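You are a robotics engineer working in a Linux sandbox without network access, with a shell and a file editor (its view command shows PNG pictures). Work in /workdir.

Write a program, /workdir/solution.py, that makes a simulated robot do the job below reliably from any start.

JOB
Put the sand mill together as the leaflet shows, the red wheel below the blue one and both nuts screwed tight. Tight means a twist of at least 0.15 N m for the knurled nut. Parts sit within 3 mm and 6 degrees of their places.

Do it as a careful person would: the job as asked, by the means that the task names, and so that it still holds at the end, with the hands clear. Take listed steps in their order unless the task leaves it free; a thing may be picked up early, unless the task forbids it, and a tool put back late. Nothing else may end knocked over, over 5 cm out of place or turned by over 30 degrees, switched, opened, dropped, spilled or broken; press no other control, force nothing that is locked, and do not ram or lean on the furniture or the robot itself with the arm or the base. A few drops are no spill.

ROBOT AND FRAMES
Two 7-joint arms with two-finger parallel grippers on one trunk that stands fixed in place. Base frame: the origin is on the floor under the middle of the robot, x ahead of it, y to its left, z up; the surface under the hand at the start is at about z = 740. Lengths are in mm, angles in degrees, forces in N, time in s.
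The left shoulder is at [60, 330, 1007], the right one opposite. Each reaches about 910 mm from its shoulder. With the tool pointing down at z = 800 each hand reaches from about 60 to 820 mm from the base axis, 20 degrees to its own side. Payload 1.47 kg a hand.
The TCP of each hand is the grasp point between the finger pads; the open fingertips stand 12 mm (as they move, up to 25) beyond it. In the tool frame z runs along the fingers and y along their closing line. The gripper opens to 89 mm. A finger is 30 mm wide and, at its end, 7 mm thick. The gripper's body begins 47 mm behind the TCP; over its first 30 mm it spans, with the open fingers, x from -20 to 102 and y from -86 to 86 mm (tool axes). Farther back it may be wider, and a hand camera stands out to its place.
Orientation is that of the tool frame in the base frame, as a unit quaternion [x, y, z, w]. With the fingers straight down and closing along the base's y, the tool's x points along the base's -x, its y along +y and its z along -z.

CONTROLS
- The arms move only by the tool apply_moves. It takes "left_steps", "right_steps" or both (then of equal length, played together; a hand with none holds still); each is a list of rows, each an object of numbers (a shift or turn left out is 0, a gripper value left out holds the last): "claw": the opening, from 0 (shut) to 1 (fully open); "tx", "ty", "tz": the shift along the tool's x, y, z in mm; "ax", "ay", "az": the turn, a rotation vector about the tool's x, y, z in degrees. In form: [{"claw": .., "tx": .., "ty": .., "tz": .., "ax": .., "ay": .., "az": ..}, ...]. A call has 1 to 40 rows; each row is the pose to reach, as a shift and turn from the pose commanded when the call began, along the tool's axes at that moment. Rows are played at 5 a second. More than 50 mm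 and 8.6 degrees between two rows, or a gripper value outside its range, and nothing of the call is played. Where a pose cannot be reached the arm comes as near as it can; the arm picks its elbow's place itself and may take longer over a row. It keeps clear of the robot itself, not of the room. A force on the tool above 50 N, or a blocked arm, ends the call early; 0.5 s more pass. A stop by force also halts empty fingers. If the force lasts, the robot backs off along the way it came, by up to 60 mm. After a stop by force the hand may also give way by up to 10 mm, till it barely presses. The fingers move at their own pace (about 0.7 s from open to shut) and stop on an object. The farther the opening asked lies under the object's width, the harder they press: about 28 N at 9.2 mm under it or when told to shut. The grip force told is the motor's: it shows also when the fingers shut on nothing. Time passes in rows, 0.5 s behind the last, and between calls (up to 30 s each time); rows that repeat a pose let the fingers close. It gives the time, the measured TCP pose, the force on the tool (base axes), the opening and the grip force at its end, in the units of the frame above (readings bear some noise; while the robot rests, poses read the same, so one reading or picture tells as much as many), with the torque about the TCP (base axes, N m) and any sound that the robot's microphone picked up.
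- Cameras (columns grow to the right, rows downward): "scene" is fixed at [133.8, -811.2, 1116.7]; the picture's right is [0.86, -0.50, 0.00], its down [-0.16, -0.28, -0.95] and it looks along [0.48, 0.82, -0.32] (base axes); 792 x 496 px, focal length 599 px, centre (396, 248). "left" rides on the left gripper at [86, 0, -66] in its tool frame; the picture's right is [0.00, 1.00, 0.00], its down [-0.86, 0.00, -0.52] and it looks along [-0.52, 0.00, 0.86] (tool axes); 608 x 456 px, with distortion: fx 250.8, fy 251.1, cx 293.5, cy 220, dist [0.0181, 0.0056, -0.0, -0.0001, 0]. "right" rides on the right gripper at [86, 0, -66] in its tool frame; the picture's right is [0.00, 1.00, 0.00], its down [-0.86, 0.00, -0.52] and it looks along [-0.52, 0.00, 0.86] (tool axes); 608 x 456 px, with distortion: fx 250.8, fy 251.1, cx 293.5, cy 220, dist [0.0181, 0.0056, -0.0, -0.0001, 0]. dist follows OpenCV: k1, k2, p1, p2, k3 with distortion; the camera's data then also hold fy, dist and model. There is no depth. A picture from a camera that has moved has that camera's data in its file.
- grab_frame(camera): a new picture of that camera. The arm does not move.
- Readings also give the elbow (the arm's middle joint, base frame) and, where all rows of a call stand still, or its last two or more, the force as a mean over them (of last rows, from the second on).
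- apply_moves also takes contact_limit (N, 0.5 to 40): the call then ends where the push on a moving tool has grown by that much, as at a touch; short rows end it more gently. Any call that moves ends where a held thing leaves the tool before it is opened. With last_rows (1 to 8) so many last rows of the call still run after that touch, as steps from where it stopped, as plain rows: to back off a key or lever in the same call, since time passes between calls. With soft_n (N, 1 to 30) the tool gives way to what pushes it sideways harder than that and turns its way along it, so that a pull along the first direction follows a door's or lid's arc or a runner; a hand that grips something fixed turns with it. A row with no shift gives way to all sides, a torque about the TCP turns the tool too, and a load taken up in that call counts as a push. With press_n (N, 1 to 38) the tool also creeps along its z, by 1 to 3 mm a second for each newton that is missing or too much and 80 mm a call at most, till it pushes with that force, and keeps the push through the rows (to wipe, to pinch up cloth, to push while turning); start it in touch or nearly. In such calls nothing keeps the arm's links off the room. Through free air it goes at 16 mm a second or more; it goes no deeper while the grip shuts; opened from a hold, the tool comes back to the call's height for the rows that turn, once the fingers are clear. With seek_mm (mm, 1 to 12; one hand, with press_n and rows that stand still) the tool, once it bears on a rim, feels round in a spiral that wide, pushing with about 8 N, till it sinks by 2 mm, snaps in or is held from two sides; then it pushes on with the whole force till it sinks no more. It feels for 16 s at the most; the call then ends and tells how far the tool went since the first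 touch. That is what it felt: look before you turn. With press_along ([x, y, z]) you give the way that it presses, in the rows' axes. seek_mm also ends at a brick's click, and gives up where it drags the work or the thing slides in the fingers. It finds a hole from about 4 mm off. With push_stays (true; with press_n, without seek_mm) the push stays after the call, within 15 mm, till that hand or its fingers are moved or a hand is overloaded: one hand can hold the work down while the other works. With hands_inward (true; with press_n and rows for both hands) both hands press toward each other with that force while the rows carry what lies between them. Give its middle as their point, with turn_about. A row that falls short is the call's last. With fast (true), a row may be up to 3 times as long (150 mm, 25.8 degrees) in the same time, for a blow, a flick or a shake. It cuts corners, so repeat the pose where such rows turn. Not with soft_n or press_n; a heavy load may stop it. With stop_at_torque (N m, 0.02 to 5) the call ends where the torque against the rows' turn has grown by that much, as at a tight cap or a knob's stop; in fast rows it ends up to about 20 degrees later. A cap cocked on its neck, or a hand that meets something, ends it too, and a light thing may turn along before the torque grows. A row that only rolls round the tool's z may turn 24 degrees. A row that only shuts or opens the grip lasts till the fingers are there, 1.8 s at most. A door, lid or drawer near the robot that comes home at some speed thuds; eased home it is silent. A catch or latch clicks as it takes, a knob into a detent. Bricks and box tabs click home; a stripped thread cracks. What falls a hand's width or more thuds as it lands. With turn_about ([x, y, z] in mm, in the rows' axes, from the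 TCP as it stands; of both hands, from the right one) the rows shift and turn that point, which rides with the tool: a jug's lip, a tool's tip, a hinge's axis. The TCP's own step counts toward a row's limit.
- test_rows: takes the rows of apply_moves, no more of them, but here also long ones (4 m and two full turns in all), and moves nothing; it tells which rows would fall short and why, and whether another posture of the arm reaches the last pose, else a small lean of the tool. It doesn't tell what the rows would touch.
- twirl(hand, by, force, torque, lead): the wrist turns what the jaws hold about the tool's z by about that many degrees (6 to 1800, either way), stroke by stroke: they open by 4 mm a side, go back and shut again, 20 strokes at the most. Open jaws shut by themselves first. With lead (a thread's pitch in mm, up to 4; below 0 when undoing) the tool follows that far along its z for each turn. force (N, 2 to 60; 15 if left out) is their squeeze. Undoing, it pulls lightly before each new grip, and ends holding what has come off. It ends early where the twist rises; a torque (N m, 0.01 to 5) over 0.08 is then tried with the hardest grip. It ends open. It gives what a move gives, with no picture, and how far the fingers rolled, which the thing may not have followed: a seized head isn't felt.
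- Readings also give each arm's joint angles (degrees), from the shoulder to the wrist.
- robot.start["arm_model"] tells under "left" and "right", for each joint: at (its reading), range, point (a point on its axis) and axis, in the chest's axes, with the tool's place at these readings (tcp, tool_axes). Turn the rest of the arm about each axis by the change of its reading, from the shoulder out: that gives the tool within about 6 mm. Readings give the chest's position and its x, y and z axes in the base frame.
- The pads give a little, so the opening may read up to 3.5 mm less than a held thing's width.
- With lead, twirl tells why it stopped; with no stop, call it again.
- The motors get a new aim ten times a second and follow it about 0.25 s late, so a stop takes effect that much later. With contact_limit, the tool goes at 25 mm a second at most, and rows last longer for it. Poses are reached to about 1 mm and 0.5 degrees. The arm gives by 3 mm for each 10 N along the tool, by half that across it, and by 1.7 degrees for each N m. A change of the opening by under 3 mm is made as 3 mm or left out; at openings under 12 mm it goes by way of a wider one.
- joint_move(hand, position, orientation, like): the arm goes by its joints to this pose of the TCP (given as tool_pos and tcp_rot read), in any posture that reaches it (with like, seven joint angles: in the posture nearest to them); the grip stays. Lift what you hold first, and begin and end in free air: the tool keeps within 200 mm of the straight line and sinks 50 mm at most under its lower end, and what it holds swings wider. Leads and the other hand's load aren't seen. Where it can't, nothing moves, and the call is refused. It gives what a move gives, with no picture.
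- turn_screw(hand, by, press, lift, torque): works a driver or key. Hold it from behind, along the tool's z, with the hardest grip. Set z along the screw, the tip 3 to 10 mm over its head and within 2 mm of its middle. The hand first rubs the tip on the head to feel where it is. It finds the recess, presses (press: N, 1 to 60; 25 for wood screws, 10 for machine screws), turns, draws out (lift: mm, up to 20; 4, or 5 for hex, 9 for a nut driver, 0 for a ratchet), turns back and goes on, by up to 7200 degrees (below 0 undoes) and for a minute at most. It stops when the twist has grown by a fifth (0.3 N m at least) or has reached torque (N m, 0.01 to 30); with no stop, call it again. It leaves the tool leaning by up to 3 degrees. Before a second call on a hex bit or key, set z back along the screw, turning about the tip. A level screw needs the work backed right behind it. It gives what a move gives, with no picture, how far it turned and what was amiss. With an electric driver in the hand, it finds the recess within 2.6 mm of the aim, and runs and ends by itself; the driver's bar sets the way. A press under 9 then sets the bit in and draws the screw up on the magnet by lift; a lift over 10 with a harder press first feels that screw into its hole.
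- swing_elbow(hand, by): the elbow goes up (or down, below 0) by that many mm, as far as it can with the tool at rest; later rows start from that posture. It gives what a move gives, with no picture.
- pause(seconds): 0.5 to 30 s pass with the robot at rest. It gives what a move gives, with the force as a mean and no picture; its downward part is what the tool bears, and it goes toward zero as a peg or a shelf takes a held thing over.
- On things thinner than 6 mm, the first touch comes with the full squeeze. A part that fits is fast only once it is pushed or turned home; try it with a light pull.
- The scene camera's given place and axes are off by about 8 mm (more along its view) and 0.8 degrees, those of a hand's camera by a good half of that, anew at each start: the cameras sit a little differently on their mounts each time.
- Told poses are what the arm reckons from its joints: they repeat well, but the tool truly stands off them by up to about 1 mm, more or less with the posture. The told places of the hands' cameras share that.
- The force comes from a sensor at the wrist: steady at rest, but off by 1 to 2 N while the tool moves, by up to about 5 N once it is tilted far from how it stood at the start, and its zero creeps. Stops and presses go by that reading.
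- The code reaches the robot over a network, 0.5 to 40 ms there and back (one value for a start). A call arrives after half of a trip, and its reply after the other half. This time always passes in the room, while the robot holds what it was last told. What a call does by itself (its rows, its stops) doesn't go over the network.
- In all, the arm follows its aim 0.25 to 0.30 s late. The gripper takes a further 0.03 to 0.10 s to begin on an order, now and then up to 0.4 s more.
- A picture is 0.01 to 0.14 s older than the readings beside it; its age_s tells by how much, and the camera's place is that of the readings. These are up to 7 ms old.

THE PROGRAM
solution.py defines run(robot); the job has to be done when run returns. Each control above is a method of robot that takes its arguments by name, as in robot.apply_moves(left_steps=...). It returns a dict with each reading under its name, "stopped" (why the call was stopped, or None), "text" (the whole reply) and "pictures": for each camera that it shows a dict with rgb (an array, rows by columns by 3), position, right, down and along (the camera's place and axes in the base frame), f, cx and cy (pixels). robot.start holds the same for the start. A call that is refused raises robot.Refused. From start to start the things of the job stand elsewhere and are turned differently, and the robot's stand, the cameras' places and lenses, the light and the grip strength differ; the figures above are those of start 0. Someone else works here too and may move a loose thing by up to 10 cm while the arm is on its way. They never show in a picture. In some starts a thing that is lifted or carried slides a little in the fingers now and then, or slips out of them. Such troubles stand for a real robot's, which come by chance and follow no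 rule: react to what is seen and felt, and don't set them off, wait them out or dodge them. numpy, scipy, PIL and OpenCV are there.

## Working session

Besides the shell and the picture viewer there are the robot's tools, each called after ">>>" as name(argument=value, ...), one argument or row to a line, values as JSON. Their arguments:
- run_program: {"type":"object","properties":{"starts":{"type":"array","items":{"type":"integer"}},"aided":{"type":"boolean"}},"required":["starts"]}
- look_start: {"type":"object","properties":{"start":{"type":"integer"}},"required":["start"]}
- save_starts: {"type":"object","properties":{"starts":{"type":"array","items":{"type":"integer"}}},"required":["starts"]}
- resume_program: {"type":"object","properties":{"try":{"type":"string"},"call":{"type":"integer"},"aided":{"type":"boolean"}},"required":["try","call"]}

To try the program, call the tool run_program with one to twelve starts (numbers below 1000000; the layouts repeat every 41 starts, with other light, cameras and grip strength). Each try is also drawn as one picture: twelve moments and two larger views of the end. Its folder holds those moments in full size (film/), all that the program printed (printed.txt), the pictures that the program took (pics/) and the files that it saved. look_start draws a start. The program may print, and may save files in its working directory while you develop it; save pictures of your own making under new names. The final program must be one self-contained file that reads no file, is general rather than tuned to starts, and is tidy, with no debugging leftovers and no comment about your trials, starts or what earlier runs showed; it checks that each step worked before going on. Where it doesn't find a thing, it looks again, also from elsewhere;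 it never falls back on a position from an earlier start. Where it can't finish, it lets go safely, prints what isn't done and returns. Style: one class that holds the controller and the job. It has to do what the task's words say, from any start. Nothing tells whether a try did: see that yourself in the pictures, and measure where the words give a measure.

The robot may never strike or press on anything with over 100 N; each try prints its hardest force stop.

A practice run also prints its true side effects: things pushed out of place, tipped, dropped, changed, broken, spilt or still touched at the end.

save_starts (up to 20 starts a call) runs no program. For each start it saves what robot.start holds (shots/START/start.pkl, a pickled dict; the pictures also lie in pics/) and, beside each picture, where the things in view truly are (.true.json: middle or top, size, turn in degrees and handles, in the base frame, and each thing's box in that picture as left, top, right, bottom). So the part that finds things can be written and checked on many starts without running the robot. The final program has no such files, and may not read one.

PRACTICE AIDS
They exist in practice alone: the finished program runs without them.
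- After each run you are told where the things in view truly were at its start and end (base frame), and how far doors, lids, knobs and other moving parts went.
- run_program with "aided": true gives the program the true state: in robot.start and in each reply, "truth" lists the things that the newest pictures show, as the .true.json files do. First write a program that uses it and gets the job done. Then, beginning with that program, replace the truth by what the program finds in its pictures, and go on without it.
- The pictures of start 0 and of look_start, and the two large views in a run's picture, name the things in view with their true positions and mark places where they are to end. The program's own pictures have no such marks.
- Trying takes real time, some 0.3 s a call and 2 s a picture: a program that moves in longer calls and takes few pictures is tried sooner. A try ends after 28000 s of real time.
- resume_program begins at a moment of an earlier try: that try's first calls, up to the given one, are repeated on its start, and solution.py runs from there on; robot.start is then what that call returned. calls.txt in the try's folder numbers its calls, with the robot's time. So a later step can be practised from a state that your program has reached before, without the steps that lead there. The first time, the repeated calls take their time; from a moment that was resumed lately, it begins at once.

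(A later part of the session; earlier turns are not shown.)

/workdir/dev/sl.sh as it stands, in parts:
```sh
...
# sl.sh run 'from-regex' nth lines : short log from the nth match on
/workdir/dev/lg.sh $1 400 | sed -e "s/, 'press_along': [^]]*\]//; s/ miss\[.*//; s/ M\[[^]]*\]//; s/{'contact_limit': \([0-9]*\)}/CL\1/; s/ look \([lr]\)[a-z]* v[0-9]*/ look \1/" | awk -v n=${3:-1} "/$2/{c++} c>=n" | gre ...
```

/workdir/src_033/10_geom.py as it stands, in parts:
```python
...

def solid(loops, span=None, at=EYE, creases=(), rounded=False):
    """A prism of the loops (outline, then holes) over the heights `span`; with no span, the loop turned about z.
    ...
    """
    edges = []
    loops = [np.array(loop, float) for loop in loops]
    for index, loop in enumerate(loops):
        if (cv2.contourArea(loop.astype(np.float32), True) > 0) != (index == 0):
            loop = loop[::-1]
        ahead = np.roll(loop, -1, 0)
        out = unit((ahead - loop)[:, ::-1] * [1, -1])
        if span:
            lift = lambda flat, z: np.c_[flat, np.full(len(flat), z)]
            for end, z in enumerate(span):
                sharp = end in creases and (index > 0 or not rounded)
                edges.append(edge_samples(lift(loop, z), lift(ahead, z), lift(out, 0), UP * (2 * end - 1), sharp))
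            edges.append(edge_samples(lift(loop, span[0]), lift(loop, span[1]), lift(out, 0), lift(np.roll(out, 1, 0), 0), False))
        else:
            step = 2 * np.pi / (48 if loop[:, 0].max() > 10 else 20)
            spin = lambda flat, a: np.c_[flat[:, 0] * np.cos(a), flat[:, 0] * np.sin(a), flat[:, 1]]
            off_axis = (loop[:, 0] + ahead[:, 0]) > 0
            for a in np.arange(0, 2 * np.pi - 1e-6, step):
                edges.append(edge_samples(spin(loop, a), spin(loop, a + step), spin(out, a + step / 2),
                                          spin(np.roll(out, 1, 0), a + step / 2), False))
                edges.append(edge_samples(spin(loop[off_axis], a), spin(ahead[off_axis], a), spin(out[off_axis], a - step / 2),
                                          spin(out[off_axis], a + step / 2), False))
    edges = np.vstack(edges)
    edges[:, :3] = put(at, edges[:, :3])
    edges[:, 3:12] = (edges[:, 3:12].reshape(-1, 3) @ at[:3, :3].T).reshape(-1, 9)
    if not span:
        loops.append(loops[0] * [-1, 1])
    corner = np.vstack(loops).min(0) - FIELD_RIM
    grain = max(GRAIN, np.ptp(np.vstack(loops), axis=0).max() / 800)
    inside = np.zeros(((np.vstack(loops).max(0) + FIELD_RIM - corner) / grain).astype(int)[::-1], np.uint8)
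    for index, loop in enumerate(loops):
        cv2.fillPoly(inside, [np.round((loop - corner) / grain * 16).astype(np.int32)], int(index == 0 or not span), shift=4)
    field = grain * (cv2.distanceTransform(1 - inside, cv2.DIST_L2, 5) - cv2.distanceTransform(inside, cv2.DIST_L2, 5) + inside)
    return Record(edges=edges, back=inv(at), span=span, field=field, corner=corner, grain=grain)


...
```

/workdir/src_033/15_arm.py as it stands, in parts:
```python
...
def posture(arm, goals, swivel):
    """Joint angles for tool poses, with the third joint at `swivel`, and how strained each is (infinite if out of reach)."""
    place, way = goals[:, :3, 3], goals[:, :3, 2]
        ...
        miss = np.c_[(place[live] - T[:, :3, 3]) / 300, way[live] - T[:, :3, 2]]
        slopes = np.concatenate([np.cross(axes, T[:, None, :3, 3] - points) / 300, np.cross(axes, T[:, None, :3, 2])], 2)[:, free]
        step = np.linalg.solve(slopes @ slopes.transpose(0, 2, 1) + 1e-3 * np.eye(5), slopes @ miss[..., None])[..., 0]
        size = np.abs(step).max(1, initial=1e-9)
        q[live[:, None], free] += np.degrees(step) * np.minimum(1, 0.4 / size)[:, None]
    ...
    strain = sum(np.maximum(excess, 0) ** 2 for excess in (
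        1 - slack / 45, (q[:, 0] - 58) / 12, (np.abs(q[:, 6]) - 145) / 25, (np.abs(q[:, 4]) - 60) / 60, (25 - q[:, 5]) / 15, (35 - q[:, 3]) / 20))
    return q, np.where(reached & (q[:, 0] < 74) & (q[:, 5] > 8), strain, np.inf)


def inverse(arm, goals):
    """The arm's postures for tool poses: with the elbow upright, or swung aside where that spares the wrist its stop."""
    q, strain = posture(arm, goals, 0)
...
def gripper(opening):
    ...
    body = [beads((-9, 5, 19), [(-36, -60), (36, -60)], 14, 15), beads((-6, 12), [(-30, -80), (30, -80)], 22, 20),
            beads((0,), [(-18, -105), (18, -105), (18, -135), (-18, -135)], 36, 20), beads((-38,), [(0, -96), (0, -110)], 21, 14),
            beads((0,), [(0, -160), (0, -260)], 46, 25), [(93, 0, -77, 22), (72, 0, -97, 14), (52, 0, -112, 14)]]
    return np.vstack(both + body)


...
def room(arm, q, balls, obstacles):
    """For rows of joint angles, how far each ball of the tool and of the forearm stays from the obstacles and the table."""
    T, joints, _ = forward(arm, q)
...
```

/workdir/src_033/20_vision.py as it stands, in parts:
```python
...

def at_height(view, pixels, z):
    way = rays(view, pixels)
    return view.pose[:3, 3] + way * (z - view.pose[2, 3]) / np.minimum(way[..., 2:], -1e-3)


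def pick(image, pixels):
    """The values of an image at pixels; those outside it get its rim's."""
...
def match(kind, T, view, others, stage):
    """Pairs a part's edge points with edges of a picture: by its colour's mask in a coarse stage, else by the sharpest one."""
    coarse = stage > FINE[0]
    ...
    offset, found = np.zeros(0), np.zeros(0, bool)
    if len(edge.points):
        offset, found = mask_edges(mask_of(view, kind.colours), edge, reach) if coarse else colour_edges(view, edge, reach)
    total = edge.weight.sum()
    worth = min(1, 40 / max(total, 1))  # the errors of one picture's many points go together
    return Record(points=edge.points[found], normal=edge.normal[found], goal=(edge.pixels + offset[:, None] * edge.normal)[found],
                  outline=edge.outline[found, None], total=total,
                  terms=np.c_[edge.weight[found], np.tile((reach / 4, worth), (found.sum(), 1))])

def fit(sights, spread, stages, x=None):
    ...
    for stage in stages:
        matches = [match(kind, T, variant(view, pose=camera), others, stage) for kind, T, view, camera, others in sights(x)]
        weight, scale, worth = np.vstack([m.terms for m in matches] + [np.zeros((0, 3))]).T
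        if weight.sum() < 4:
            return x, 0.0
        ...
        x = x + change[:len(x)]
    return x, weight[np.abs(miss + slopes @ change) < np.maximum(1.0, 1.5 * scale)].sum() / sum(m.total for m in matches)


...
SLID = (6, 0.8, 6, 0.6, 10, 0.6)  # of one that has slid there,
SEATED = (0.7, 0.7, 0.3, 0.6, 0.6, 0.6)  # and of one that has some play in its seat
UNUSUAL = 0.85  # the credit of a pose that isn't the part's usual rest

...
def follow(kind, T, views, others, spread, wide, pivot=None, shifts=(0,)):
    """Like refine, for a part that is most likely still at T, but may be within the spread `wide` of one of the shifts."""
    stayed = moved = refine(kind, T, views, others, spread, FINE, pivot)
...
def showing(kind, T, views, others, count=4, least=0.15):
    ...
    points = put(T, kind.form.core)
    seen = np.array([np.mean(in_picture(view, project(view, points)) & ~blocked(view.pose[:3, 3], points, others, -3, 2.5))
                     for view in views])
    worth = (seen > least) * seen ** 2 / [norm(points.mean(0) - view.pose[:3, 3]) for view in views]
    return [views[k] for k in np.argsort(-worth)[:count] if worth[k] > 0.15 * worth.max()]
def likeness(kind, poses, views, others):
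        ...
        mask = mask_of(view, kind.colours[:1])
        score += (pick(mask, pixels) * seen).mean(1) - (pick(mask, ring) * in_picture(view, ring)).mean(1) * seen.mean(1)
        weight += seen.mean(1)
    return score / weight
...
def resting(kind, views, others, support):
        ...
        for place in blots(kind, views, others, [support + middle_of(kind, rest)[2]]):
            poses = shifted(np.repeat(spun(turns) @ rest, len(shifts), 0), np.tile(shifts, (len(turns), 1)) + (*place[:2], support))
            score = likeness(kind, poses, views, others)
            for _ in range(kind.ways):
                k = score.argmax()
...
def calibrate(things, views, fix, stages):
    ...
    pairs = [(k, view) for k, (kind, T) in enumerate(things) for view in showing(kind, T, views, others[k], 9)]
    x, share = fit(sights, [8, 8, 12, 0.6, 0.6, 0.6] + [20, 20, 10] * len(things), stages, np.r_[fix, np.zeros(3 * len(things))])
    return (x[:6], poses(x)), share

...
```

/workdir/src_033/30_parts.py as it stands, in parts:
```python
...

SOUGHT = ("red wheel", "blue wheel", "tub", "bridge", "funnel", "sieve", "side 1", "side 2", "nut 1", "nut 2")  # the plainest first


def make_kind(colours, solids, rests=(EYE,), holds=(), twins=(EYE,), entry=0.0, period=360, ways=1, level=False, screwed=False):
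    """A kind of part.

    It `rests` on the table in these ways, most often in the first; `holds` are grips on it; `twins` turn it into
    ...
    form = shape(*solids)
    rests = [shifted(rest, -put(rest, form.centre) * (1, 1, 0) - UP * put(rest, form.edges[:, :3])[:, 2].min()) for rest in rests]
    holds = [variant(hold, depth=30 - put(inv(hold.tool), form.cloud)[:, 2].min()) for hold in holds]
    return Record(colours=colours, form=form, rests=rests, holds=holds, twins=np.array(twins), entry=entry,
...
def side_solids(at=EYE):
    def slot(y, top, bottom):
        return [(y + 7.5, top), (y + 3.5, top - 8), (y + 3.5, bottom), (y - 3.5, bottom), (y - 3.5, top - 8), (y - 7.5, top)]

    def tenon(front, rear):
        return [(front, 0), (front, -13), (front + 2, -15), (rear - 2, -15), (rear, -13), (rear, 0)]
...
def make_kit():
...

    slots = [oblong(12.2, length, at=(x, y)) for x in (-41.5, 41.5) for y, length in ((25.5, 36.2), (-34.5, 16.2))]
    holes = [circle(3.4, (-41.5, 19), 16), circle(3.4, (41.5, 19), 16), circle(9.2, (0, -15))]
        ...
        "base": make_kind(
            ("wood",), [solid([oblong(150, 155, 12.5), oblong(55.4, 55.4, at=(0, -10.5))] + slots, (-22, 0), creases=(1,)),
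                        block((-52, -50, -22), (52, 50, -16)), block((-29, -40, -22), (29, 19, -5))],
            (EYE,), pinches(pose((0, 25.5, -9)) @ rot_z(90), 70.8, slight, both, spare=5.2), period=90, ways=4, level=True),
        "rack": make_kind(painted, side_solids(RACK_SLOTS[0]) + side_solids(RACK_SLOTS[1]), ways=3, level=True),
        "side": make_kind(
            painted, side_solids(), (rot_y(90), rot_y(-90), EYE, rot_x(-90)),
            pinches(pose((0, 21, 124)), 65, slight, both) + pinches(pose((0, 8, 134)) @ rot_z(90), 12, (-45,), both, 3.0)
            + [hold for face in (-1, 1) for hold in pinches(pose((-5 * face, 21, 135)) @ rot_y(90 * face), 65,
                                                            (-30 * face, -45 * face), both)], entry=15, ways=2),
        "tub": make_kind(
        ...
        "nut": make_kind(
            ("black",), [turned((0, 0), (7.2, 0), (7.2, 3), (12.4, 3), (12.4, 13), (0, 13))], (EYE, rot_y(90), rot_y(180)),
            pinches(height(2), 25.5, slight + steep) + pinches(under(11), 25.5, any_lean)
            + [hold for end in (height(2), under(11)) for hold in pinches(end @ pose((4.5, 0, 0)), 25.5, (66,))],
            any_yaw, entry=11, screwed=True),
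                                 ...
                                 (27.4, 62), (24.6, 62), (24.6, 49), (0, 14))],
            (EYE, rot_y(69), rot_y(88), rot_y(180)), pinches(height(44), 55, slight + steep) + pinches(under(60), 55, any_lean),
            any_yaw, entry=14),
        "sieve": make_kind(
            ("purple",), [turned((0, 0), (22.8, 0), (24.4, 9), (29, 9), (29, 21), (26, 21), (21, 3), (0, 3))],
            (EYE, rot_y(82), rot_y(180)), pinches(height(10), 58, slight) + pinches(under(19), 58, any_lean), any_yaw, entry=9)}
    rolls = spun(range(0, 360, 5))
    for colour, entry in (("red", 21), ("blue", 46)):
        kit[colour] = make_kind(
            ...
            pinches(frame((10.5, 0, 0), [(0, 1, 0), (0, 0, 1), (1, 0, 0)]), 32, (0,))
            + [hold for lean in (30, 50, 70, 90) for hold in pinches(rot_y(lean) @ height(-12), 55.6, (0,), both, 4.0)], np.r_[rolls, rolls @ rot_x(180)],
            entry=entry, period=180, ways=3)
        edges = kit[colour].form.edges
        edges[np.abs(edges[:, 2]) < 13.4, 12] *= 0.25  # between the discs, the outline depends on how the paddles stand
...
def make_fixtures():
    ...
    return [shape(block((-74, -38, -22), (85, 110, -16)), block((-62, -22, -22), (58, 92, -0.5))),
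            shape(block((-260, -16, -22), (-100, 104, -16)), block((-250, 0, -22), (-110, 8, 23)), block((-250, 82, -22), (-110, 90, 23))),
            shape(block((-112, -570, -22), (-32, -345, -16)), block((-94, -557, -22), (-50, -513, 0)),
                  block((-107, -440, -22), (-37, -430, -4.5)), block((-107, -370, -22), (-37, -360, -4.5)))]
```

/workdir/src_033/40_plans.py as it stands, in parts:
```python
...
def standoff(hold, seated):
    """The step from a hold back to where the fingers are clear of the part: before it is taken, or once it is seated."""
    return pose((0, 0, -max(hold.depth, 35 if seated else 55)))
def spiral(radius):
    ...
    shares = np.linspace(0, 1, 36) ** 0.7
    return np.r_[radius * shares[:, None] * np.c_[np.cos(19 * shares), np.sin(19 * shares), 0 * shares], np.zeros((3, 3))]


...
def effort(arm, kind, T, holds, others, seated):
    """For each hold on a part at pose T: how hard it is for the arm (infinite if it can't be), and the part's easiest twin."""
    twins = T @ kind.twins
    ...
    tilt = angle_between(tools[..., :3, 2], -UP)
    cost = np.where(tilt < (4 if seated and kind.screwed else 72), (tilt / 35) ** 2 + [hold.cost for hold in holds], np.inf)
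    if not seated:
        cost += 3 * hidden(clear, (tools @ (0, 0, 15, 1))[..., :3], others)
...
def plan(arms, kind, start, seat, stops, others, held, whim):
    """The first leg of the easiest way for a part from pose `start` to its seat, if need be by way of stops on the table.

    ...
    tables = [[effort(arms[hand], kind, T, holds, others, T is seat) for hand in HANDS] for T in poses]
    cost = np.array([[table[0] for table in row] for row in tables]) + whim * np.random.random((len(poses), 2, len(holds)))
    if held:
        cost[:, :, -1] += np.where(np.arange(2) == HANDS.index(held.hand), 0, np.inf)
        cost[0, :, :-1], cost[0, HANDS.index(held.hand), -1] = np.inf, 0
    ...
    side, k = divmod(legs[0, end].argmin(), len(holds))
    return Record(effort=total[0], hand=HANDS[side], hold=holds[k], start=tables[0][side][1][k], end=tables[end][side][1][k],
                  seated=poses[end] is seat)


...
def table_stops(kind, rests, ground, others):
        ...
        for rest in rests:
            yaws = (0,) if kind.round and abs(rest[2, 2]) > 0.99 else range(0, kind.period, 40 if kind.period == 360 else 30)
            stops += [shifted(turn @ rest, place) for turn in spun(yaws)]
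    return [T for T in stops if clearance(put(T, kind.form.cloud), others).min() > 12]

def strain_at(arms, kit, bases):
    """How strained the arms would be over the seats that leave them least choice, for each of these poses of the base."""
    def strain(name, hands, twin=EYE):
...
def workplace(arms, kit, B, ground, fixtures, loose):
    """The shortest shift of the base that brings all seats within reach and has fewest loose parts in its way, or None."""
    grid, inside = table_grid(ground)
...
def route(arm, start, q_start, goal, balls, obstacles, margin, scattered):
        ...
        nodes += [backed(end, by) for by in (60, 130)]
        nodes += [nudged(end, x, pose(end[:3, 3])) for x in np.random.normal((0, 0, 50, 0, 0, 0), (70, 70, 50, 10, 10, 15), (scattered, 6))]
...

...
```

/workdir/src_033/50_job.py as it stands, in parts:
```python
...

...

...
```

```bash
cd /workdir && python3 - <<'EOF'
import sys; sys.path.insert(0,'dev')
from edit import sub
sub('50_job.py',
'''        """Dips a corner of the held tub into the recess, draws it into the recess's own corner and rights the tub."""
        hand, over = self.held.hand, raised(seat, self.kit["tub"].entry + 2)
        dipped, drawn, righted = (tipped(over, *by) @ self.held.hold.tool for by in ((-4, 5), (5, 5), (5, 0)))
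        self.move(hand, raised(self.aim[hand], 4))
        self.move(hand, dipped)
        self.press(hand, [*[dipped] * 6, *line(dipped, drawn, 0.9), *line(drawn, righted, swing=0.6), *[righted] * 5], 4)
''',
'''        """Dips a corner of the held tub into the recess, draws it into the recess's own corner and rights the tub.

        Tells if the tub is then far enough in to be let go.
        """
        hand, over = self.held.hand, raised(seat, self.kit["tub"].entry + 2)
        dipped, drawn, righted = (tipped(over, *by) @ self.held.hold.tool for by in ((-4, 5), (5, 5), (5, 0)))
        way = [*line(dipped, drawn, 0.9), *line(drawn, righted, swing=0.6)]
        self.move(hand, dipped)
        self.press(hand, [dipped] * 6 + way + [righted] * 5, 4)
        return self.short_of(seat) < 2.2
''',
'''        if self.held.name == "tub":
            self.tip_in(seat)
        else:
            self.press(hand, [shifted(self.aim[hand], step) for step in spiral(2.5)], 6)
''',
'''        self.press(hand, [shifted(self.aim[hand], step) for step in spiral(2.5)], 6)
''',
'''        kind, twin = self.kind(name), inv(self.seat(name)) @ leg.end
''',
'''        kind, twin = self.kind(name), inv(self.seat(name)) @ leg.end
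        insert = self.tip_in if name == "tub" else self.lower
''',
'if self.lower(shifted(seat, offset)) and','if insert(shifted(seat, offset)) and',
'follow(kind, seat, views, self.obstacles(name), SEATED, LOOSE)','follow(kind, seat, views, self.obstacles(name), COCKED, LOOSE)')
sub('20_vision.py',
'''SEATED = (0.7, 0.7, 0.3, 0.6, 0.6, 0.6)  # and of one that has some play in its seat
''',
'''SEATED = (0.7, 0.7, 0.3, 0.6, 0.6, 0.6)  # of one that has some play in its seat,
COCKED = (0.7, 0.7, 0.3, 5, 5, 0.6)  # and of one that may have caught on its seat's rim
''')
EOF
rm -rf src_pre_tidy; cp -r src src_pre_tidy
python3 - <<'EOF'
import sys; sys.path.insert(0,'/workdir/dev')
from edit import sub
sub('10_geom.py',
'''    edges = []
    loops = [np.array(loop, float) for loop in loops]
    for index, loop in enumerate(loops):
        if (cv2.contourArea(loop.astype(np.float32), True) > 0) != (index == 0):
            loop = loop[::-1]
        ahead = np.roll(loop, -1, 0)
        out = unit((ahead - loop)[:, ::-1] * [1, -1])
        if span:
            lift = lambda flat, z: np.c_[flat, np.full(len(flat), z)]
            for end, z in enumerate(span):
                sharp = end in creases and (index > 0 or not rounded)
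                edges.append(edge_samples(lift(loop, z), lift(ahead, z), lift(out, 0), UP * (2 * end - 1), sharp))
            edges.append(edge_samples(lift(loop, span[0]), lift(loop, span[1]), lift(out, 0), lift(np.roll(out, 1, 0), 0), False))
        else:
            step = 2 * np.pi / (48 if loop[:, 0].max() > 10 else 20)
            spin = lambda flat, a: np.c_[flat[:, 0] * np.cos(a), flat[:, 0] * np.sin(a), flat[:, 1]]
            off_axis = (loop[:, 0] + ahead[:, 0]) > 0
            for a in np.arange(0, 2 * np.pi - 1e-6, step):
                edges.append(edge_samples(spin(loop, a), spin(loop, a + step), spin(out, a + step / 2),
                                          spin(np.roll(out, 1, 0), a + step / 2), False))
                edges.append(edge_samples(spin(loop[off_axis], a), spin(ahead[off_axis], a), spin(out[off_axis], a - step / 2),
                                          spin(out[off_axis], a + step / 2), False))
    edges = np.vstack(edges)
    edges[:, :3] = put(at, edges[:, :3])
    edges[:, 3:12] = (edges[:, 3:12].reshape(-1, 3) @ at[:3, :3].T).reshape(-1, 9)
    if not span:
        loops.append(loops[0] * [-1, 1])
    corner = np.vstack(loops).min(0) - FIELD_RIM
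    grain = max(GRAIN, np.ptp(np.vstack(loops), axis=0).max() / 800)
    inside = np.zeros(((np.vstack(loops).max(0) + FIELD_RIM - corner) / grain).astype(int)[::-1], np.uint8)
    for index, loop in enumerate(loops):
        cv2.fillPoly(inside, [np.round((loop - corner) / grain * 16).astype(np.int32)], int(index == 0 or not span), shift=4)
    field = grain * (cv2.distanceTransform(1 - inside, cv2.DIST_L2, 5) - cv2.distanceTransform(inside, cv2.DIST_L2, 5) + inside)
    return Record(edges=edges, back=inv(at), span=span, field=field, corner=corner, grain=grain)
''',
'''    loops = [np.array(loop, float) for loop in loops]
    edges = []
    for index, loop in enumerate(loops):
        if (cv2.contourArea(loop.astype(np.float32), True) > 0) != (index == 0):
            loop = loop[::-1]
        edges += prism_edges(loop, span, () if rounded and index == 0 else creases) if span else lathe_edges(loop)
    edges = np.vstack(edges)
    edges[:, :3] = put(at, edges[:, :3])
    edges[:, 3:12] = (edges[:, 3:12].reshape(-1, 3) @ at[:3, :3].T).reshape(-1, 9)
    outlines, holes = (loops[:1], loops[1:]) if span else ([loops[0], loops[0] * [-1, 1]], [])
    field, corner, grain = distance_field(outlines, holes)
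    return Record(edges=edges, back=inv(at), span=span, field=field, corner=corner, grain=grain)
''',
'''def solid(loops, span=None,''',
'''def sides_of(loop):
    """For each corner of a loop: the next corner, and the outward normals of the sides after and before it."""
    ahead = np.roll(loop, -1, 0)
    after = unit((ahead - loop)[:, ::-1] * [1, -1])
    return ahead, after, np.roll(after, 1, 0)


def prism_edges(loop, span, creases):
    def lift(flat, z=0):
        return np.c_[flat, np.full(len(flat), z)]

    ahead, after, before = sides_of(loop)
    rims = [edge_samples(lift(loop, z), lift(ahead, z), lift(after), UP * (2 * end - 1), end in creases)
            for end, z in enumerate(span)]
    return rims + [edge_samples(lift(loop, span[0]), lift(loop, span[1]), lift(after), lift(before), False)]


def lathe_edges(loop):
    def spin(flat, angle):
        return np.c_[flat[:, 0] * np.cos(angle), flat[:, 0] * np.sin(angle), flat[:, 1]]

    ahead, after, before = sides_of(loop)
    half = np.pi / (48 if loop[:, 0].max() > 10 else 20)
    outer = (loop[:, 0] + ahead[:, 0]) > 0
    edges = []
    for a in np.arange(0, 2 * np.pi - 1e-6, 2 * half):
        edges += [edge_samples(spin(loop, a), spin(loop, a + 2 * half),
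                               spin(after, a + half), spin(before, a + half), False),
                  edge_samples(spin(loop[outer], a), spin(ahead[outer], a),
                               spin(after[outer], a - half), spin(after[outer], a + half), False)]
    return edges


def distance_field(outlines, holes):
    """A grid of the signed distances from a flat figure, the grid's lowest corner, and its spacing."""
    points = np.vstack(outlines + holes)
    corner = points.min(0) - FIELD_RIM
    grain = max(GRAIN, np.ptp(points, axis=0).max() / 800)
    inside = np.zeros(((points.max(0) + FIELD_RIM - corner) / grain).astype(int)[::-1], np.uint8)
    for loops, filled in ((outlines, 1), (holes, 0)):
        for loop in loops:
            cv2.fillPoly(inside, [np.round((loop - corner) / grain * 16).astype(np.int32)], filled, shift=4)
    outward, inward = (cv2.distanceTransform(mask, cv2.DIST_L2, 5) for mask in (1 - inside, inside))
    return grain * (outward - inward + inside), corner, grain


def solid(loops, span=None,''')
sub('15_arm.py',
'"""Joint angles for tool poses, with the third joint at `swivel`, and how strained each is (infinite if out of reach)."""',
'"""Joint angles for tool poses, the third one at `swivel`, and how strained each is (infinite if out of reach)."""',
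'''        slopes = np.concatenate([np.cross(axes, T[:, None, :3, 3] - points) / 300, np.cross(axes, T[:, None, :3, 2])], 2)[:, free]
''',
'''        slopes = np.concatenate([np.cross(axes, T[:, None, :3, 3] - points) / 300,
                                 np.cross(axes, T[:, None, :3, 2])], 2)[:, free]
''',
'''        1 - slack / 45, (q[:, 0] - 58) / 12, (np.abs(q[:, 6]) - 145) / 25, (np.abs(q[:, 4]) - 60) / 60, (25 - q[:, 5]) / 15, (35 - q[:, 3]) / 20))
''',
'''        1 - slack / 45, (q[:, 0] - 58) / 12, (np.abs(q[:, 6]) - 145) / 25,
        (np.abs(q[:, 4]) - 60) / 60, (25 - q[:, 5]) / 15, (35 - q[:, 3]) / 20))
''',
'''"""The arm's postures for tool poses: with the elbow upright, or swung aside where that spares the wrist its stop."""''',
'''"""The arm's postures for tool poses: the elbow upright, or swung aside where that spares the wrist its stop."""''',
'''            beads((0,), [(-18, -105), (18, -105), (18, -135), (-18, -135)], 36, 20), beads((-38,), [(0, -96), (0, -110)], 21, 14),
            beads((0,), [(0, -160), (0, -260)], 46, 25), [(93, 0, -77, 22), (72, 0, -97, 14), (52, 0, -112, 14)]]
''',
'''            beads((0,), [(-18, -105), (18, -105), (18, -135), (-18, -135)], 36, 20),
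            beads((-38,), [(0, -96), (0, -110)], 21, 14), beads((0,), [(0, -160), (0, -260)], 46, 25),
            [(93, 0, -77, 22), (72, 0, -97, 14), (52, 0, -112, 14)]]
''',
'"""For rows of joint angles, how far each ball of the tool and of the forearm stays from the obstacles and the table."""',
'"""For rows of joint angles, how far each ball of the tool and the forearm stays from obstacles and table."""')
sub('20_vision.py',
'''"""Pairs a part's edge points with edges of a picture: by its colour's mask in a coarse stage, else by the sharpest one."""''',
'''"""Pairs a part's edge points with a picture's edges: its colour's in a coarse stage, else the sharpest ones."""''',
'''    if len(edge.points):
        offset, found = mask_edges(mask_of(view, kind.colours), edge, reach) if coarse else colour_edges(view, edge, reach)
''',
'''    if len(edge.points) and coarse:
        offset, found = mask_edges(mask_of(view, kind.colours), edge, reach)
    elif len(edge.points):
        offset, found = colour_edges(view, edge, reach)
''',
'''    return Record(points=edge.points[found], normal=edge.normal[found], goal=(edge.pixels + offset[:, None] * edge.normal)[found],
                  outline=edge.outline[found, None], total=total,
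''',
'''    return Record(points=edge.points[found], normal=edge.normal[found], outline=edge.outline[found, None],
                  goal=(edge.pixels + offset[:, None] * edge.normal)[found], total=total,
''',
'''        matches = [match(kind, T, variant(view, pose=camera), others, stage) for kind, T, view, camera, others in sights(x)]
''',
'''        matches = [match(kind, T, variant(view, pose=camera), others, stage)
                   for kind, T, view, camera, others in sights(x)]
''',
'''    return x, weight[np.abs(miss + slopes @ change) < np.maximum(1.0, 1.5 * scale)].sum() / sum(m.total for m in matches)
''',
'''    met = np.abs(miss + slopes @ change) < np.maximum(1.0, 1.5 * scale)
    return x, weight[met].sum() / sum(m.total for m in matches)
''',
'"""Like refine, for a part that is most likely still at T, but may be within the spread `wide` of one of the shifts."""',
'"""Like refine, for a part that is likely still at T, but may be within the spread `wide` of one of the shifts."""',
'''    seen = np.array([np.mean(in_picture(view, project(view, points)) & ~blocked(view.pose[:3, 3], points, others, -3, 2.5))
                     for view in views])
''',
'''    seen = np.array([np.mean(in_picture(view, project(view, points))
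                             & ~blocked(view.pose[:3, 3], points, others, -3, 2.5)) for view in views])
''',
'''        score += (pick(mask, pixels) * seen).mean(1) - (pick(mask, ring) * in_picture(view, ring)).mean(1) * seen.mean(1)
''',
'''        within, beyond = pick(mask, pixels) * seen, pick(mask, ring) * in_picture(view, ring)
        score += within.mean(1) - beyond.mean(1) * seen.mean(1)
''',
'''            poses = shifted(np.repeat(spun(turns) @ rest, len(shifts), 0), np.tile(shifts, (len(turns), 1)) + (*place[:2], support))
''',
'''            poses = shifted(np.repeat(spun(turns) @ rest, len(shifts), 0),
                            np.tile(shifts, (len(turns), 1)) + (*place[:2], support))
''',
'''    x, share = fit(sights, [8, 8, 12, 0.6, 0.6, 0.6] + [20, 20, 10] * len(things), stages, np.r_[fix, np.zeros(3 * len(things))])
''',
'''    spread = [8, 8, 12, 0.6, 0.6, 0.6] + [20, 20, 10] * len(things)
    x, share = fit(sights, spread, stages, np.r_[fix, np.zeros(3 * len(things))])
''')
sub('30_parts.py',
'''SOUGHT = ("red wheel", "blue wheel", "tub", "bridge", "funnel", "sieve", "side 1", "side 2", "nut 1", "nut 2")  # the plainest first
''',
'''SOUGHT = (  # the plainest first
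    "red wheel", "blue wheel", "tub", "bridge", "funnel", "sieve", "side 1", "side 2", "nut 1", "nut 2")
''',
'''def make_kind(colours, solids, rests=(EYE,), holds=(), twins=(EYE,), entry=0.0, period=360, ways=1, level=False, screwed=False):
''',
'''def make_kind(colours, solids, rests=(EYE,), holds=(), twins=(EYE,), entry=0.0, period=360, ways=1,
              level=False, screwed=False):
''',
'''    rests = [shifted(rest, -put(rest, form.centre) * (1, 1, 0) - UP * put(rest, form.edges[:, :3])[:, 2].min()) for rest in rests]
''',
'''    rests = [shifted(rest, -put(rest, form.centre) * LEVEL - UP * put(rest, form.edges[:, :3])[:, 2].min())
             for rest in rests]
''',
'''        return [(y + 7.5, top), (y + 3.5, top - 8), (y + 3.5, bottom), (y - 3.5, bottom), (y - 3.5, top - 8), (y - 7.5, top)]
''',
'''        return [(y + 7.5, top), (y + 3.5, top - 8), (y + 3.5, bottom),
                (y - 3.5, bottom), (y - 3.5, top - 8), (y - 7.5, top)]
''',
'''            ("wood",), [solid([oblong(150, 155, 12.5), oblong(55.4, 55.4, at=(0, -10.5))] + slots, (-22, 0), creases=(1,)),
                        block((-52, -50, -22), (52, 50, -16)), block((-29, -40, -22), (29, 19, -5))],
            (EYE,), pinches(pose((0, 25.5, -9)) @ rot_z(90), 70.8, slight, both, spare=5.2), period=90, ways=4, level=True),
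''',
'''            ("wood",), [solid([oblong(150, 155, 12.5), recess] + slots, (-22, 0), creases=(1,)),
                        block((-52, -50, -22), (52, 50, -16)), block((-29, -40, -22), (29, 19, -5))],
            (EYE,), pinches(pose((0, 25.5, -9)) @ rot_z(90), 70.8, slight, both, spare=5.2),
            period=90, ways=4, level=True),
''',
'''    slots = [oblong(12.2,''','''    recess = oblong(55.4, 55.4, at=(0, -10.5))
    slots = [oblong(12.2,''',
'''            pinches(pose((0, 21, 124)), 65, slight, both) + pinches(pose((0, 8, 134)) @ rot_z(90), 12, (-45,), both, 3.0)
''',
'''            pinches(pose((0, 21, 124)), 65, slight, both)
            + pinches(pose((0, 8, 134)) @ rot_z(90), 12, (-45,), both, 3.0)
''',
'''            ("black",), [turned((0, 0), (7.2, 0), (7.2, 3), (12.4, 3), (12.4, 13), (0, 13))], (EYE, rot_y(90), rot_y(180)),
            pinches(height(2), 25.5, slight + steep) + pinches(under(11), 25.5, any_lean)
''',
'''            ("black",), [turned((0, 0), (7.2, 0), (7.2, 3), (12.4, 3), (12.4, 13), (0, 13))],
            (EYE, rot_y(90), rot_y(180)), pinches(height(2), 25.5, slight + steep) + pinches(under(11), 25.5, any_lean)
''',
'''            (EYE, rot_y(69), rot_y(88), rot_y(180)), pinches(height(44), 55, slight + steep) + pinches(under(60), 55, any_lean),
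            any_yaw, entry=14),
''',
'''            (EYE, rot_y(69), rot_y(88), rot_y(180)),
            pinches(height(44), 55, slight + steep) + pinches(under(60), 55, any_lean), any_yaw, entry=14),
''',
'''pinches(under(19), 58, any_lean), any_yaw, entry=9)}
''','''pinches(under(19), 58, any_lean),
            any_yaw, entry=9)}
''',
'''            + [hold for lean in (30, 50, 70, 90) for hold in pinches(rot_y(lean) @ height(-12), 55.6, (0,), both, 4.0)], np.r_[rolls, rolls @ rot_x(180)],
            entry=entry, period=180, ways=3)
''',
'''            + [hold for lean in (30, 50, 70, 90) for hold in pinches(rot_y(lean) @ height(-12), 55.6, (0,), both, 4.0)],
            np.r_[rolls, rolls @ rot_x(180)], entry=entry, period=180, ways=3)
''',
'''            shape(block((-260, -16, -22), (-100, 104, -16)), block((-250, 0, -22), (-110, 8, 23)), block((-250, 82, -22), (-110, 90, 23))),
''',
'''            shape(block((-260, -16, -22), (-100, 104, -16)),
                  block((-250, 0, -22), (-110, 8, 23)), block((-250, 82, -22), (-110, 90, 23))),
''')
sub('40_plans.py',
'"""The step from a hold back to where the fingers are clear of the part: before it is taken, or once it is seated."""',
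'''"""The step from a hold back to where the fingers are clear of the part: before it's taken, or once seated."""''',
'''    return np.r_[radius * shares[:, None] * np.c_[np.cos(19 * shares), np.sin(19 * shares), 0 * shares], np.zeros((3, 3))]
''',
'''    ways = np.c_[np.cos(19 * shares), np.sin(19 * shares), 0 * shares]
    return np.r_[radius * shares[:, None] * ways, np.zeros((3, 3))]
''',
'''"""For each hold on a part at pose T: how hard it is for the arm (infinite if it can't be), and the part's easiest twin."""''',
'''"""For each hold on a part at T: how hard it is for the arm (infinite if it can't be), and the easiest twin."""''',
'''    cost = np.where(tilt < (4 if seated and kind.screwed else 72), (tilt / 35) ** 2 + [hold.cost for hold in holds], np.inf)
''',
'''    steepest = 4 if seated and kind.screwed else 72
    cost = np.where(tilt < steepest, (tilt / 35) ** 2 + [hold.cost for hold in holds], np.inf)
''',
'"""The first leg of the easiest way for a part from pose `start` to its seat, if need be by way of stops on the table.',
'''"""The first leg of a part's easiest way from pose `start` to its seat, if need be by way of stops on the table.''',
'''    cost = np.array([[table[0] for table in row] for row in tables]) + whim * np.random.random((len(poses), 2, len(holds)))
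''',
'''    cost = np.array([[table[0] for table in row] for row in tables])
    cost += whim * np.random.random(cost.shape)
''',
'''    return Record(effort=total[0], hand=HANDS[side], hold=holds[k], start=tables[0][side][1][k], end=tables[end][side][1][k],
                  seated=poses[end] is seat)
''',
'''    return Record(effort=total[0], hand=HANDS[side], hold=holds[k],
                  start=tables[0][side][1][k], end=tables[end][side][1][k], seated=poses[end] is seat)
''',
'''            yaws = (0,) if kind.round and abs(rest[2, 2]) > 0.99 else range(0, kind.period, 40 if kind.period == 360 else 30)
            stops += [shifted(turn @ rest, place) for turn in spun(yaws)]
''',
'''            step = 360 if kind.round and abs(rest[2, 2]) > 0.99 else 40 if kind.period == 360 else 30
            stops += [shifted(turn @ rest, place) for turn in spun(range(0, kind.period, step))]
''',
'"""How strained the arms would be over the seats that leave them least choice, for each of these poses of the base."""',
'"""For each pose of the base, how strained the arms would be over the seats that leave them least choice."""',
'"""The shortest shift of the base that brings all seats within reach and has fewest loose parts in its way, or None."""',
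'"""The shortest shift of the base that brings all seats in reach, with fewest loose parts in its way; or None."""',
'''        nodes += [nudged(end, x, pose(end[:3, 3])) for x in np.random.normal((0, 0, 50, 0, 0, 0), (70, 70, 50, 10, 10, 15), (scattered, 6))]
    nodes += [pose((x, arm.side * y, 1150), (0, 0, yaw)) @ DOWN for x, y in ((350, 430), (400, 100)) for yaw in (-90, 90, 180)]
''',
'''        nodes += [nudged(end, x, pose(end[:3, 3]))
                  for x in np.random.normal((0, 0, 50, 0, 0, 0), (70, 70, 50, 10, 10, 15), (scattered, 6))]
    nodes += [pose((x, arm.side * y, 1150), (0, 0, yaw)) @ DOWN
              for x, y in ((350, 430), (400, 100)) for yaw in (-90, 90, 180)]
''',
'''        return T[:, :3, 3], np.c_[room(arm, q, balls, obstacles).min(1), (placed(balls, T)[..., 2] - balls[:, 3]).min(1) - TABLE]
''',
'''        lowest = (placed(balls, T)[..., 2] - balls[:, 3]).min(1)
        return T[:, :3, 3], np.c_[room(arm, q, balls, obstacles).min(1), lowest - TABLE]
''')
sub('50_job.py',
'''SURVEYS = (((400, 400, 1070, -20), (540, 400, 1070, -70), (620, 220, 1070, -40), (590, 110, 1070, 20), (420, 130, 1070, 0)),
           ((340, 470, 1100, 70), (560, 500, 1060, 120), (630, 300, 1070, 180), (560, 30, 1070, 110), (350, 60, 1090, 150)))
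''',
'''SURVEYS = (  # from where a hand looks over the table: at first, and if that isn't enough
    ((400, 400, 1070, -20), (540, 400, 1070, -70), (620, 220, 1070, -40), (590, 110, 1070, 20), (420, 130, 1070, 0)),
    ((340, 470, 1100, 70), (560, 500, 1060, 120), (630, 300, 1070, 180), (560, 30, 1070, 110), (350, 60, 1090, 150)))
''',
'''        return name in self.seated and (self.kind(name).screwed or any(name in STEPS[other][1] for other in self.seated))
''',
'''        bears = any(name in STEPS[other][1] for other in self.seated)
        return name in self.seated and (self.kind(name).screwed or bears)
''',
'''        return pose(self.state[hand + "_tool_pos"], Rotation.from_quat(self.state[hand + "_tcp_rot"]).as_rotvec(degrees=True))
''',
'''        turn = Rotation.from_quat(self.state[hand + "_tcp_rot"]).as_rotvec(degrees=True)
        return pose(self.state[hand + "_tool_pos"], turn)
''',
'''        rows = [dict(zip(("tx", "ty", "tz", "ax", "ay", "az"), map(float, values))) for values in np.c_[steps[:, :3, 3], turn_of(steps)]]
''',
'''        rows = [dict(zip(("tx", "ty", "tz", "ax", "ay", "az"), values))
                for values in np.c_[steps[:, :3, 3], turn_of(steps)].tolist()]
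''',
'''"""Goes by the joints to a pose, into the posture that the plans are made for; in halves if the robot won't at once."""''',
'''"""Goes by the joints to a pose, into the posture that the plans are made for; if refused, in halves."""''',
'''        routes = (route(self.arms[hand], self.aim[hand], self.state[hand + "_joint angles"], goal, balls, self.obstacles(), *care)
''',
'''        arm, q = self.arms[hand], self.state[hand + "_joint angles"]
        routes = (route(arm, self.aim[hand], q, goal, balls, self.obstacles(), *care)
''',
'''        poses = aimed(point, away, leans)
        q, strain = inverse(self.arms[hand], poses)
        usable = (strain < 0.6) & (room(self.arms[hand], q, gripper(self.opening(hand)), self.obstacles()).min(1) > 20)
        poses, rolls, views = poses[usable], q[usable, 6], []
        if len(poses):
            for k in sorted({np.abs(rolls - roll).argmin() for roll in (-120, 0, 120)}, key=lambda k: -self.arms[hand].side * rolls[k]):
                self.travel(hand, poses[k])
                views.append(self.look(hand))
        return views
''',
'''        arm, poses = self.arms[hand], aimed(point, away, leans)
        q, strain = inverse(arm, poses)
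        usable = (strain < 0.6) & (room(arm, q, gripper(self.opening(hand)), self.obstacles()).min(1) > 20)
        poses, rolls, views = poses[usable], q[usable, 6], []
        chosen = {np.abs(rolls - roll).argmin() for roll in (-120, 0, 120) if len(poses)}
        for k in sorted(chosen, key=lambda k: -arm.side * rolls[k]):
            self.travel(hand, poses[k])
            views.append(self.look(hand))
        return views
''',
'''"""Finds how a hand's camera sits on its mount. Of several guesses at the things in view, the best one is returned."""''',
'''"""Finds how a hand's camera sits on its mount. Returns the best of several guesses at the things in view."""''',
'"""Finds the base, the rack with the sides and the leaflet, and sets the cameras right by them. Tells if it did."""',
'"""Finds the base, the sides in their rack and the leaflet, and sets the cameras right. Tells if it did."""',
'''"""Seeks the parts whose places aren't known, and from near by those that don't show plainly. Tells if all are known."""''',
'''"""Seeks the lost parts, and from near by those that don't show plainly. Tells if all are then known."""''',
'''                close = views + [view for hand in self.free_hands() for view in self.study(hand, middle_of(kind, T), 120)]
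''',
'''                point = middle_of(kind, T)
                close = views + [view for hand in self.free_hands() for view in self.study(hand, point, 120)]
''',
'''        self.ground = cv2.convexHull(np.vstack([put(T, form.cloud)[:, :2] for form, T in self.obstacles()]).astype(np.float32))
''',
'''        covered = np.vstack([put(T, form.cloud)[:, :2] for form, T in self.obstacles()])
        self.ground = cv2.convexHull(covered.astype(np.float32))
''',
'''"""Sets the mill's pose to what the views show of it, or of its bare base. Tells if it shows near where it was."""''',
'''"""Sets the mill's pose by what the views show of it, or of its bare base. Tells if it is near where it was."""''',
'''            return [(self.kind(name), moved @ self.poses[name], view, view.pose, others) for name, view, others in pairs]
''',
'''            return [(self.kind(name), moved @ self.poses[name], view, view.pose, others)
                    for name, view, others in pairs]
''',
'''            T, share = refine(self.kind(bearer), self.poses[bearer], [view], self.obstacles(bearer) + hiding, SEATED, FINE)
''',
'''            others = self.obstacles(bearer) + hiding
            T, share = refine(self.kind(bearer), self.poses[bearer], [view], others, SEATED, FINE)
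''',
'''"""The next leg of a part's way to its seat or, given shapes `aside`, to a free place away from them; or None."""''',
'''"""The next leg of a part's way to its seat or, given shapes `aside`, to a place away from them; or None."""''',
'''        poses = shifted(poses, 13 * np.sign(poses[:, 2, :1].round(2)) * poses[:, :3, 0])  # the tips' lower corner touches
''',
'''        poses = shifted(poses, 13 * np.sign(poses[:, 2, :1].round(2)) * poses[:, :3, 0])  # their lower corner touches
''',
'"""Brings the held part by sight to just over its seat. Returns the seat; None if the part has slid in the fingers."""',
'"""Brings the held part by sight to just over its seat. Returns the seat, or None if the part has slid."""',
'"""Draws the base nearer if its seats lie out of reach; what lies in its way is first put aside. Tells if it had to."""',
'"""Draws the base nearer if its seats are out of reach, clearing its way first. Tells if it had to."""',
'''"""Does the actions in turn till one meets with trouble. Returns the last one's result, or None after trouble."""''',
'''"""Does the actions in turn. Returns the last one's result, or None as soon as one meets with trouble."""''')
EOF
./build.sh final && awk 'length>120 {print FNR": "$0}' solution.py
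```

```text
1821 solution.py
```

```bash
cd /workdir && cat > dev/t_same.py <<'EOF'
import glob,numpy as np,sys
def ns(d):
    g={}
    for f in sorted(glob.glob(f'/workdir/{d}/*.py')): exec(compile(open(f).read(),f,'exec'),g)
    g['log']=lambda *a:None; g['p6']=lambda T:0
    return g
A,B=ns(sys.argv[1]),ns('src')
ka,kb=A['make_kit'](),B['make_kit']()
def same(fa,fb):
    assert fa.edges.shape==fb.edges.shape and np.allclose(fa.edges,fb.edges,atol=1e-9)
    for s,t in zip(fa.solids,fb.solids): assert np.array_equal(s.field,t.field) and np.allclose(s.corner,t.corner) and s.grain==t.grain
    print(fa.cloud.shape,fb.cloud.shape,fa.core.shape,fb.core.shape,end=' ')
for n in ka:
    same(ka[n].form,kb[n].form)
    assert np.allclose(ka[n].rests,kb[n].rests) and np.allclose([h.tool for h in ka[n].holds],[h.tool for h in kb[n].holds]) and np.allclose([h.depth for h in ka[n].holds],[h.depth for h in kb[n].holds])
    print(n,'ok')
for a,b in zip(A['make_fixtures'](),B['make_fixtures']()): same(a,b)
same(A['fingers']().form,B['fingers']().form)
assert np.array_equal(A['gripper'](50),B['gripper'](50)); assert np.allclose(A['spiral'](2.5),B['spiral'](2.5))
print('all same')
EOF
python3 dev/t_same.py src_pre_tidy; python3 - <<'EOF'
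# unused names check
import ast,re
s=open('/workdir/solution.py').read(); t=ast.parse(s)
names=[]
for n in t.body:
    if isinstance(n,(ast.FunctionDef,ast.ClassDef)): names.append(n.name)
    if isinstance(n,ast.ClassDef): names+=[m.name for m in n.body if isinstance(m,ast.FunctionDef)]
    if isinstance(n,ast.Assign): names+=[x.id for tg in n.targets for x in ast.walk(tg) if isinstance(x,ast.Name)]
    if isinstance(n,(ast.Import,ast.ImportFrom)): names+=[a.asname or a.name for a in n.names]
used=[x.id for x in ast.walk(t) if isinstance(x,ast.Name) and isinstance(x.ctx,ast.Load)]+[x.attr for x in ast.walk(t) if isinstance(x,ast.Attribute)]
print('unused',[n for n in names if n not in used])
import builtins,symtable
def walk(tab):
    for sym in tab.get_symbols():
        if sym.is_global() and sym.is_referenced() and sym.get_name() not in names and not hasattr(builtins,sym.get_name()): print('undefined',tab.get_name(),sym.get_name())
        if tab.get_type()=='function' and sym.is_local() and not sym.is_referenced() and not sym.is_free() and sym.get_name() not in ('_','self','.0') and not any(sym.get_name() in [z.get_name() for z in c.get_symbols()] for c in tab.get_children()): print('unused local',tab.get_name(),sym.get_name())
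    for c in tab.get_children(): walk(c)
walk(symtable.symtable(s,'s','exec'))
EOF
grep -n "log\b\|log(\|snap(\|p6(\|dev" solution.py
```

```text
(667, 3) (667, 3) (48, 3) (48, 3) base ok
(570, 3) (570, 3) (38, 3) (38, 3) rack ok
(279, 3) (279, 3) (19, 3) (19, 3) side ok
(104, 3) (104, 3) (40, 3) (40, 3) tub ok
(182, 3) (182, 3) (48, 3) (48, 3) bridge ok
(58, 3) (58, 3) (114, 3) (114, 3) nut ok
(394, 3) (394, 3) (63, 3) (63, 3) funnel ok
(257, 3) (257, 3) (106, 3) (106, 3) sieve ok
(392, 3) (392, 3) (54, 3) (54, 3) red ok
(392, 3) (392, 3) (54, 3) (54, 3) blue ok
(367, 3) (367, 3) (38, 3) (38, 3) (440, 3) (440, 3) (36, 3) (36, 3) (400, 3) (400, 3) (32, 3) (32, 3) (114, 3) (114, 3) (32, 3) (32, 3) all same
unused ['at_height', '__init__', 'run']
unused local oblong width
unused local oblong length
unused local oblong arc
unused local prism_edges creases
unused local prism_edges ahead
unused local beads radius
unused local beads spacing
unused local beads points
unused local fit stage
unused local sights moved
unused local showing others
unused local showing points
unused local calibrate kind
unused local sights mount
unused local sights moved
unused local pinches cost
unused local pinches spare
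unused local pinches tool
unused local aimed point
unused local aimed away
unused local plan arms
unused local plan others
unused local plan T
unused local table_grid ground
unused local strain tools
unused local route inward
unused local obstacles left_out
unused local adjust share
unused local find_parts point
unused local sight_mill views
unused local sight_mill hiding
unused local sights moved
unused local sight_grip share
```

```bash
cd /workdir && grep -l at_height dev/*.py; python3 - <<'EOF'
import sys; sys.path.insert(0,'/workdir/dev')
from edit import sub
f='''def at_height(view, pixels, z):
    way = rays(view, pixels)
    return view.pose[:3, 3] + way * (z - view.pose[2, 3]) / np.minimum(way[..., 2:], -1e-3)


'''
sub('20_vision.py',f,'')
open('/workdir/dev/lib.py','a').write('\n'+f)
sub('50_job.py','(self.fix[hand], poses), share = best(calibrate(guess, views, self.fix[hand], stages) for guess in guesses)',
'self.fix[hand], poses = best(calibrate(guess, views, self.fix[hand], stages) for guess in guesses)[0]',
'[p6(T) for T in poses[:1]], share)  # dev','[p6(T) for T in poses[:1]])  # dev',
'T, share = follow(kind, view.tool @ inv(hold.tool), [view], [], GRIPPED, SLID, view.tool, sags)',
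'T = follow(kind, view.tool @ inv(hold.tool), [view], [], GRIPPED, SLID, view.tool, sags)[0]',
'log("  grip", p6(inv(view.tool) @ T @ hold.tool), share)  # dev','log("  grip", p6(inv(view.tool) @ T @ hold.tool))  # dev')
EOF
cat dev/ev.py; ./build.sh
```

```text
"""ev.py runprefix : slides, slips, sounds"""
import sys,glob,re
for d in sorted(glob.glob(f'/workdir/runs/{sys.argv[1]}_*'),key=lambda p:int(p.split('start')[-1])):
    out=[];name='';call=''
    for l in open(d+'/log.txt'):
        m=re.match(r'plan (\S+ ?\S*?) (left|right)',l)
        if m: name=m[1]
        m=re.match(r'\s*(#\d+) ([\d.]+)s',l)
        if m:
            call=m[1]; f=re.search(r' w([\d.]+)/([\d.]+)',l)
            if f and 1.5<float(f[2])<17 : out.append(f'{call} {name} weak {f[1]}/{f[2]}')
        if l.startswith('  grip'):
            v=[float(x) for x in re.findall(r'-?\d+\.?\d*',l)]
            if max(map(abs,v[:6]))>1.5 or v[6]<0.7: out.append(f'{call} {name} grip {[round(x,1) for x in v]}')
        if 'heard' in l: out.append(f"{call} {name} {re.search(r'heard[^]]*',l)[0]}")
        if 'left the' in l or 'slipped' in l: out.append(f'{call} {name} {l.strip()[-90:]}')
    print(d.split('/')[-1],len(out)); [print('   ',o) for o in out[:int(sys.argv[2]) if len(sys.argv)>2 else 7]]
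1900 solution.py
```

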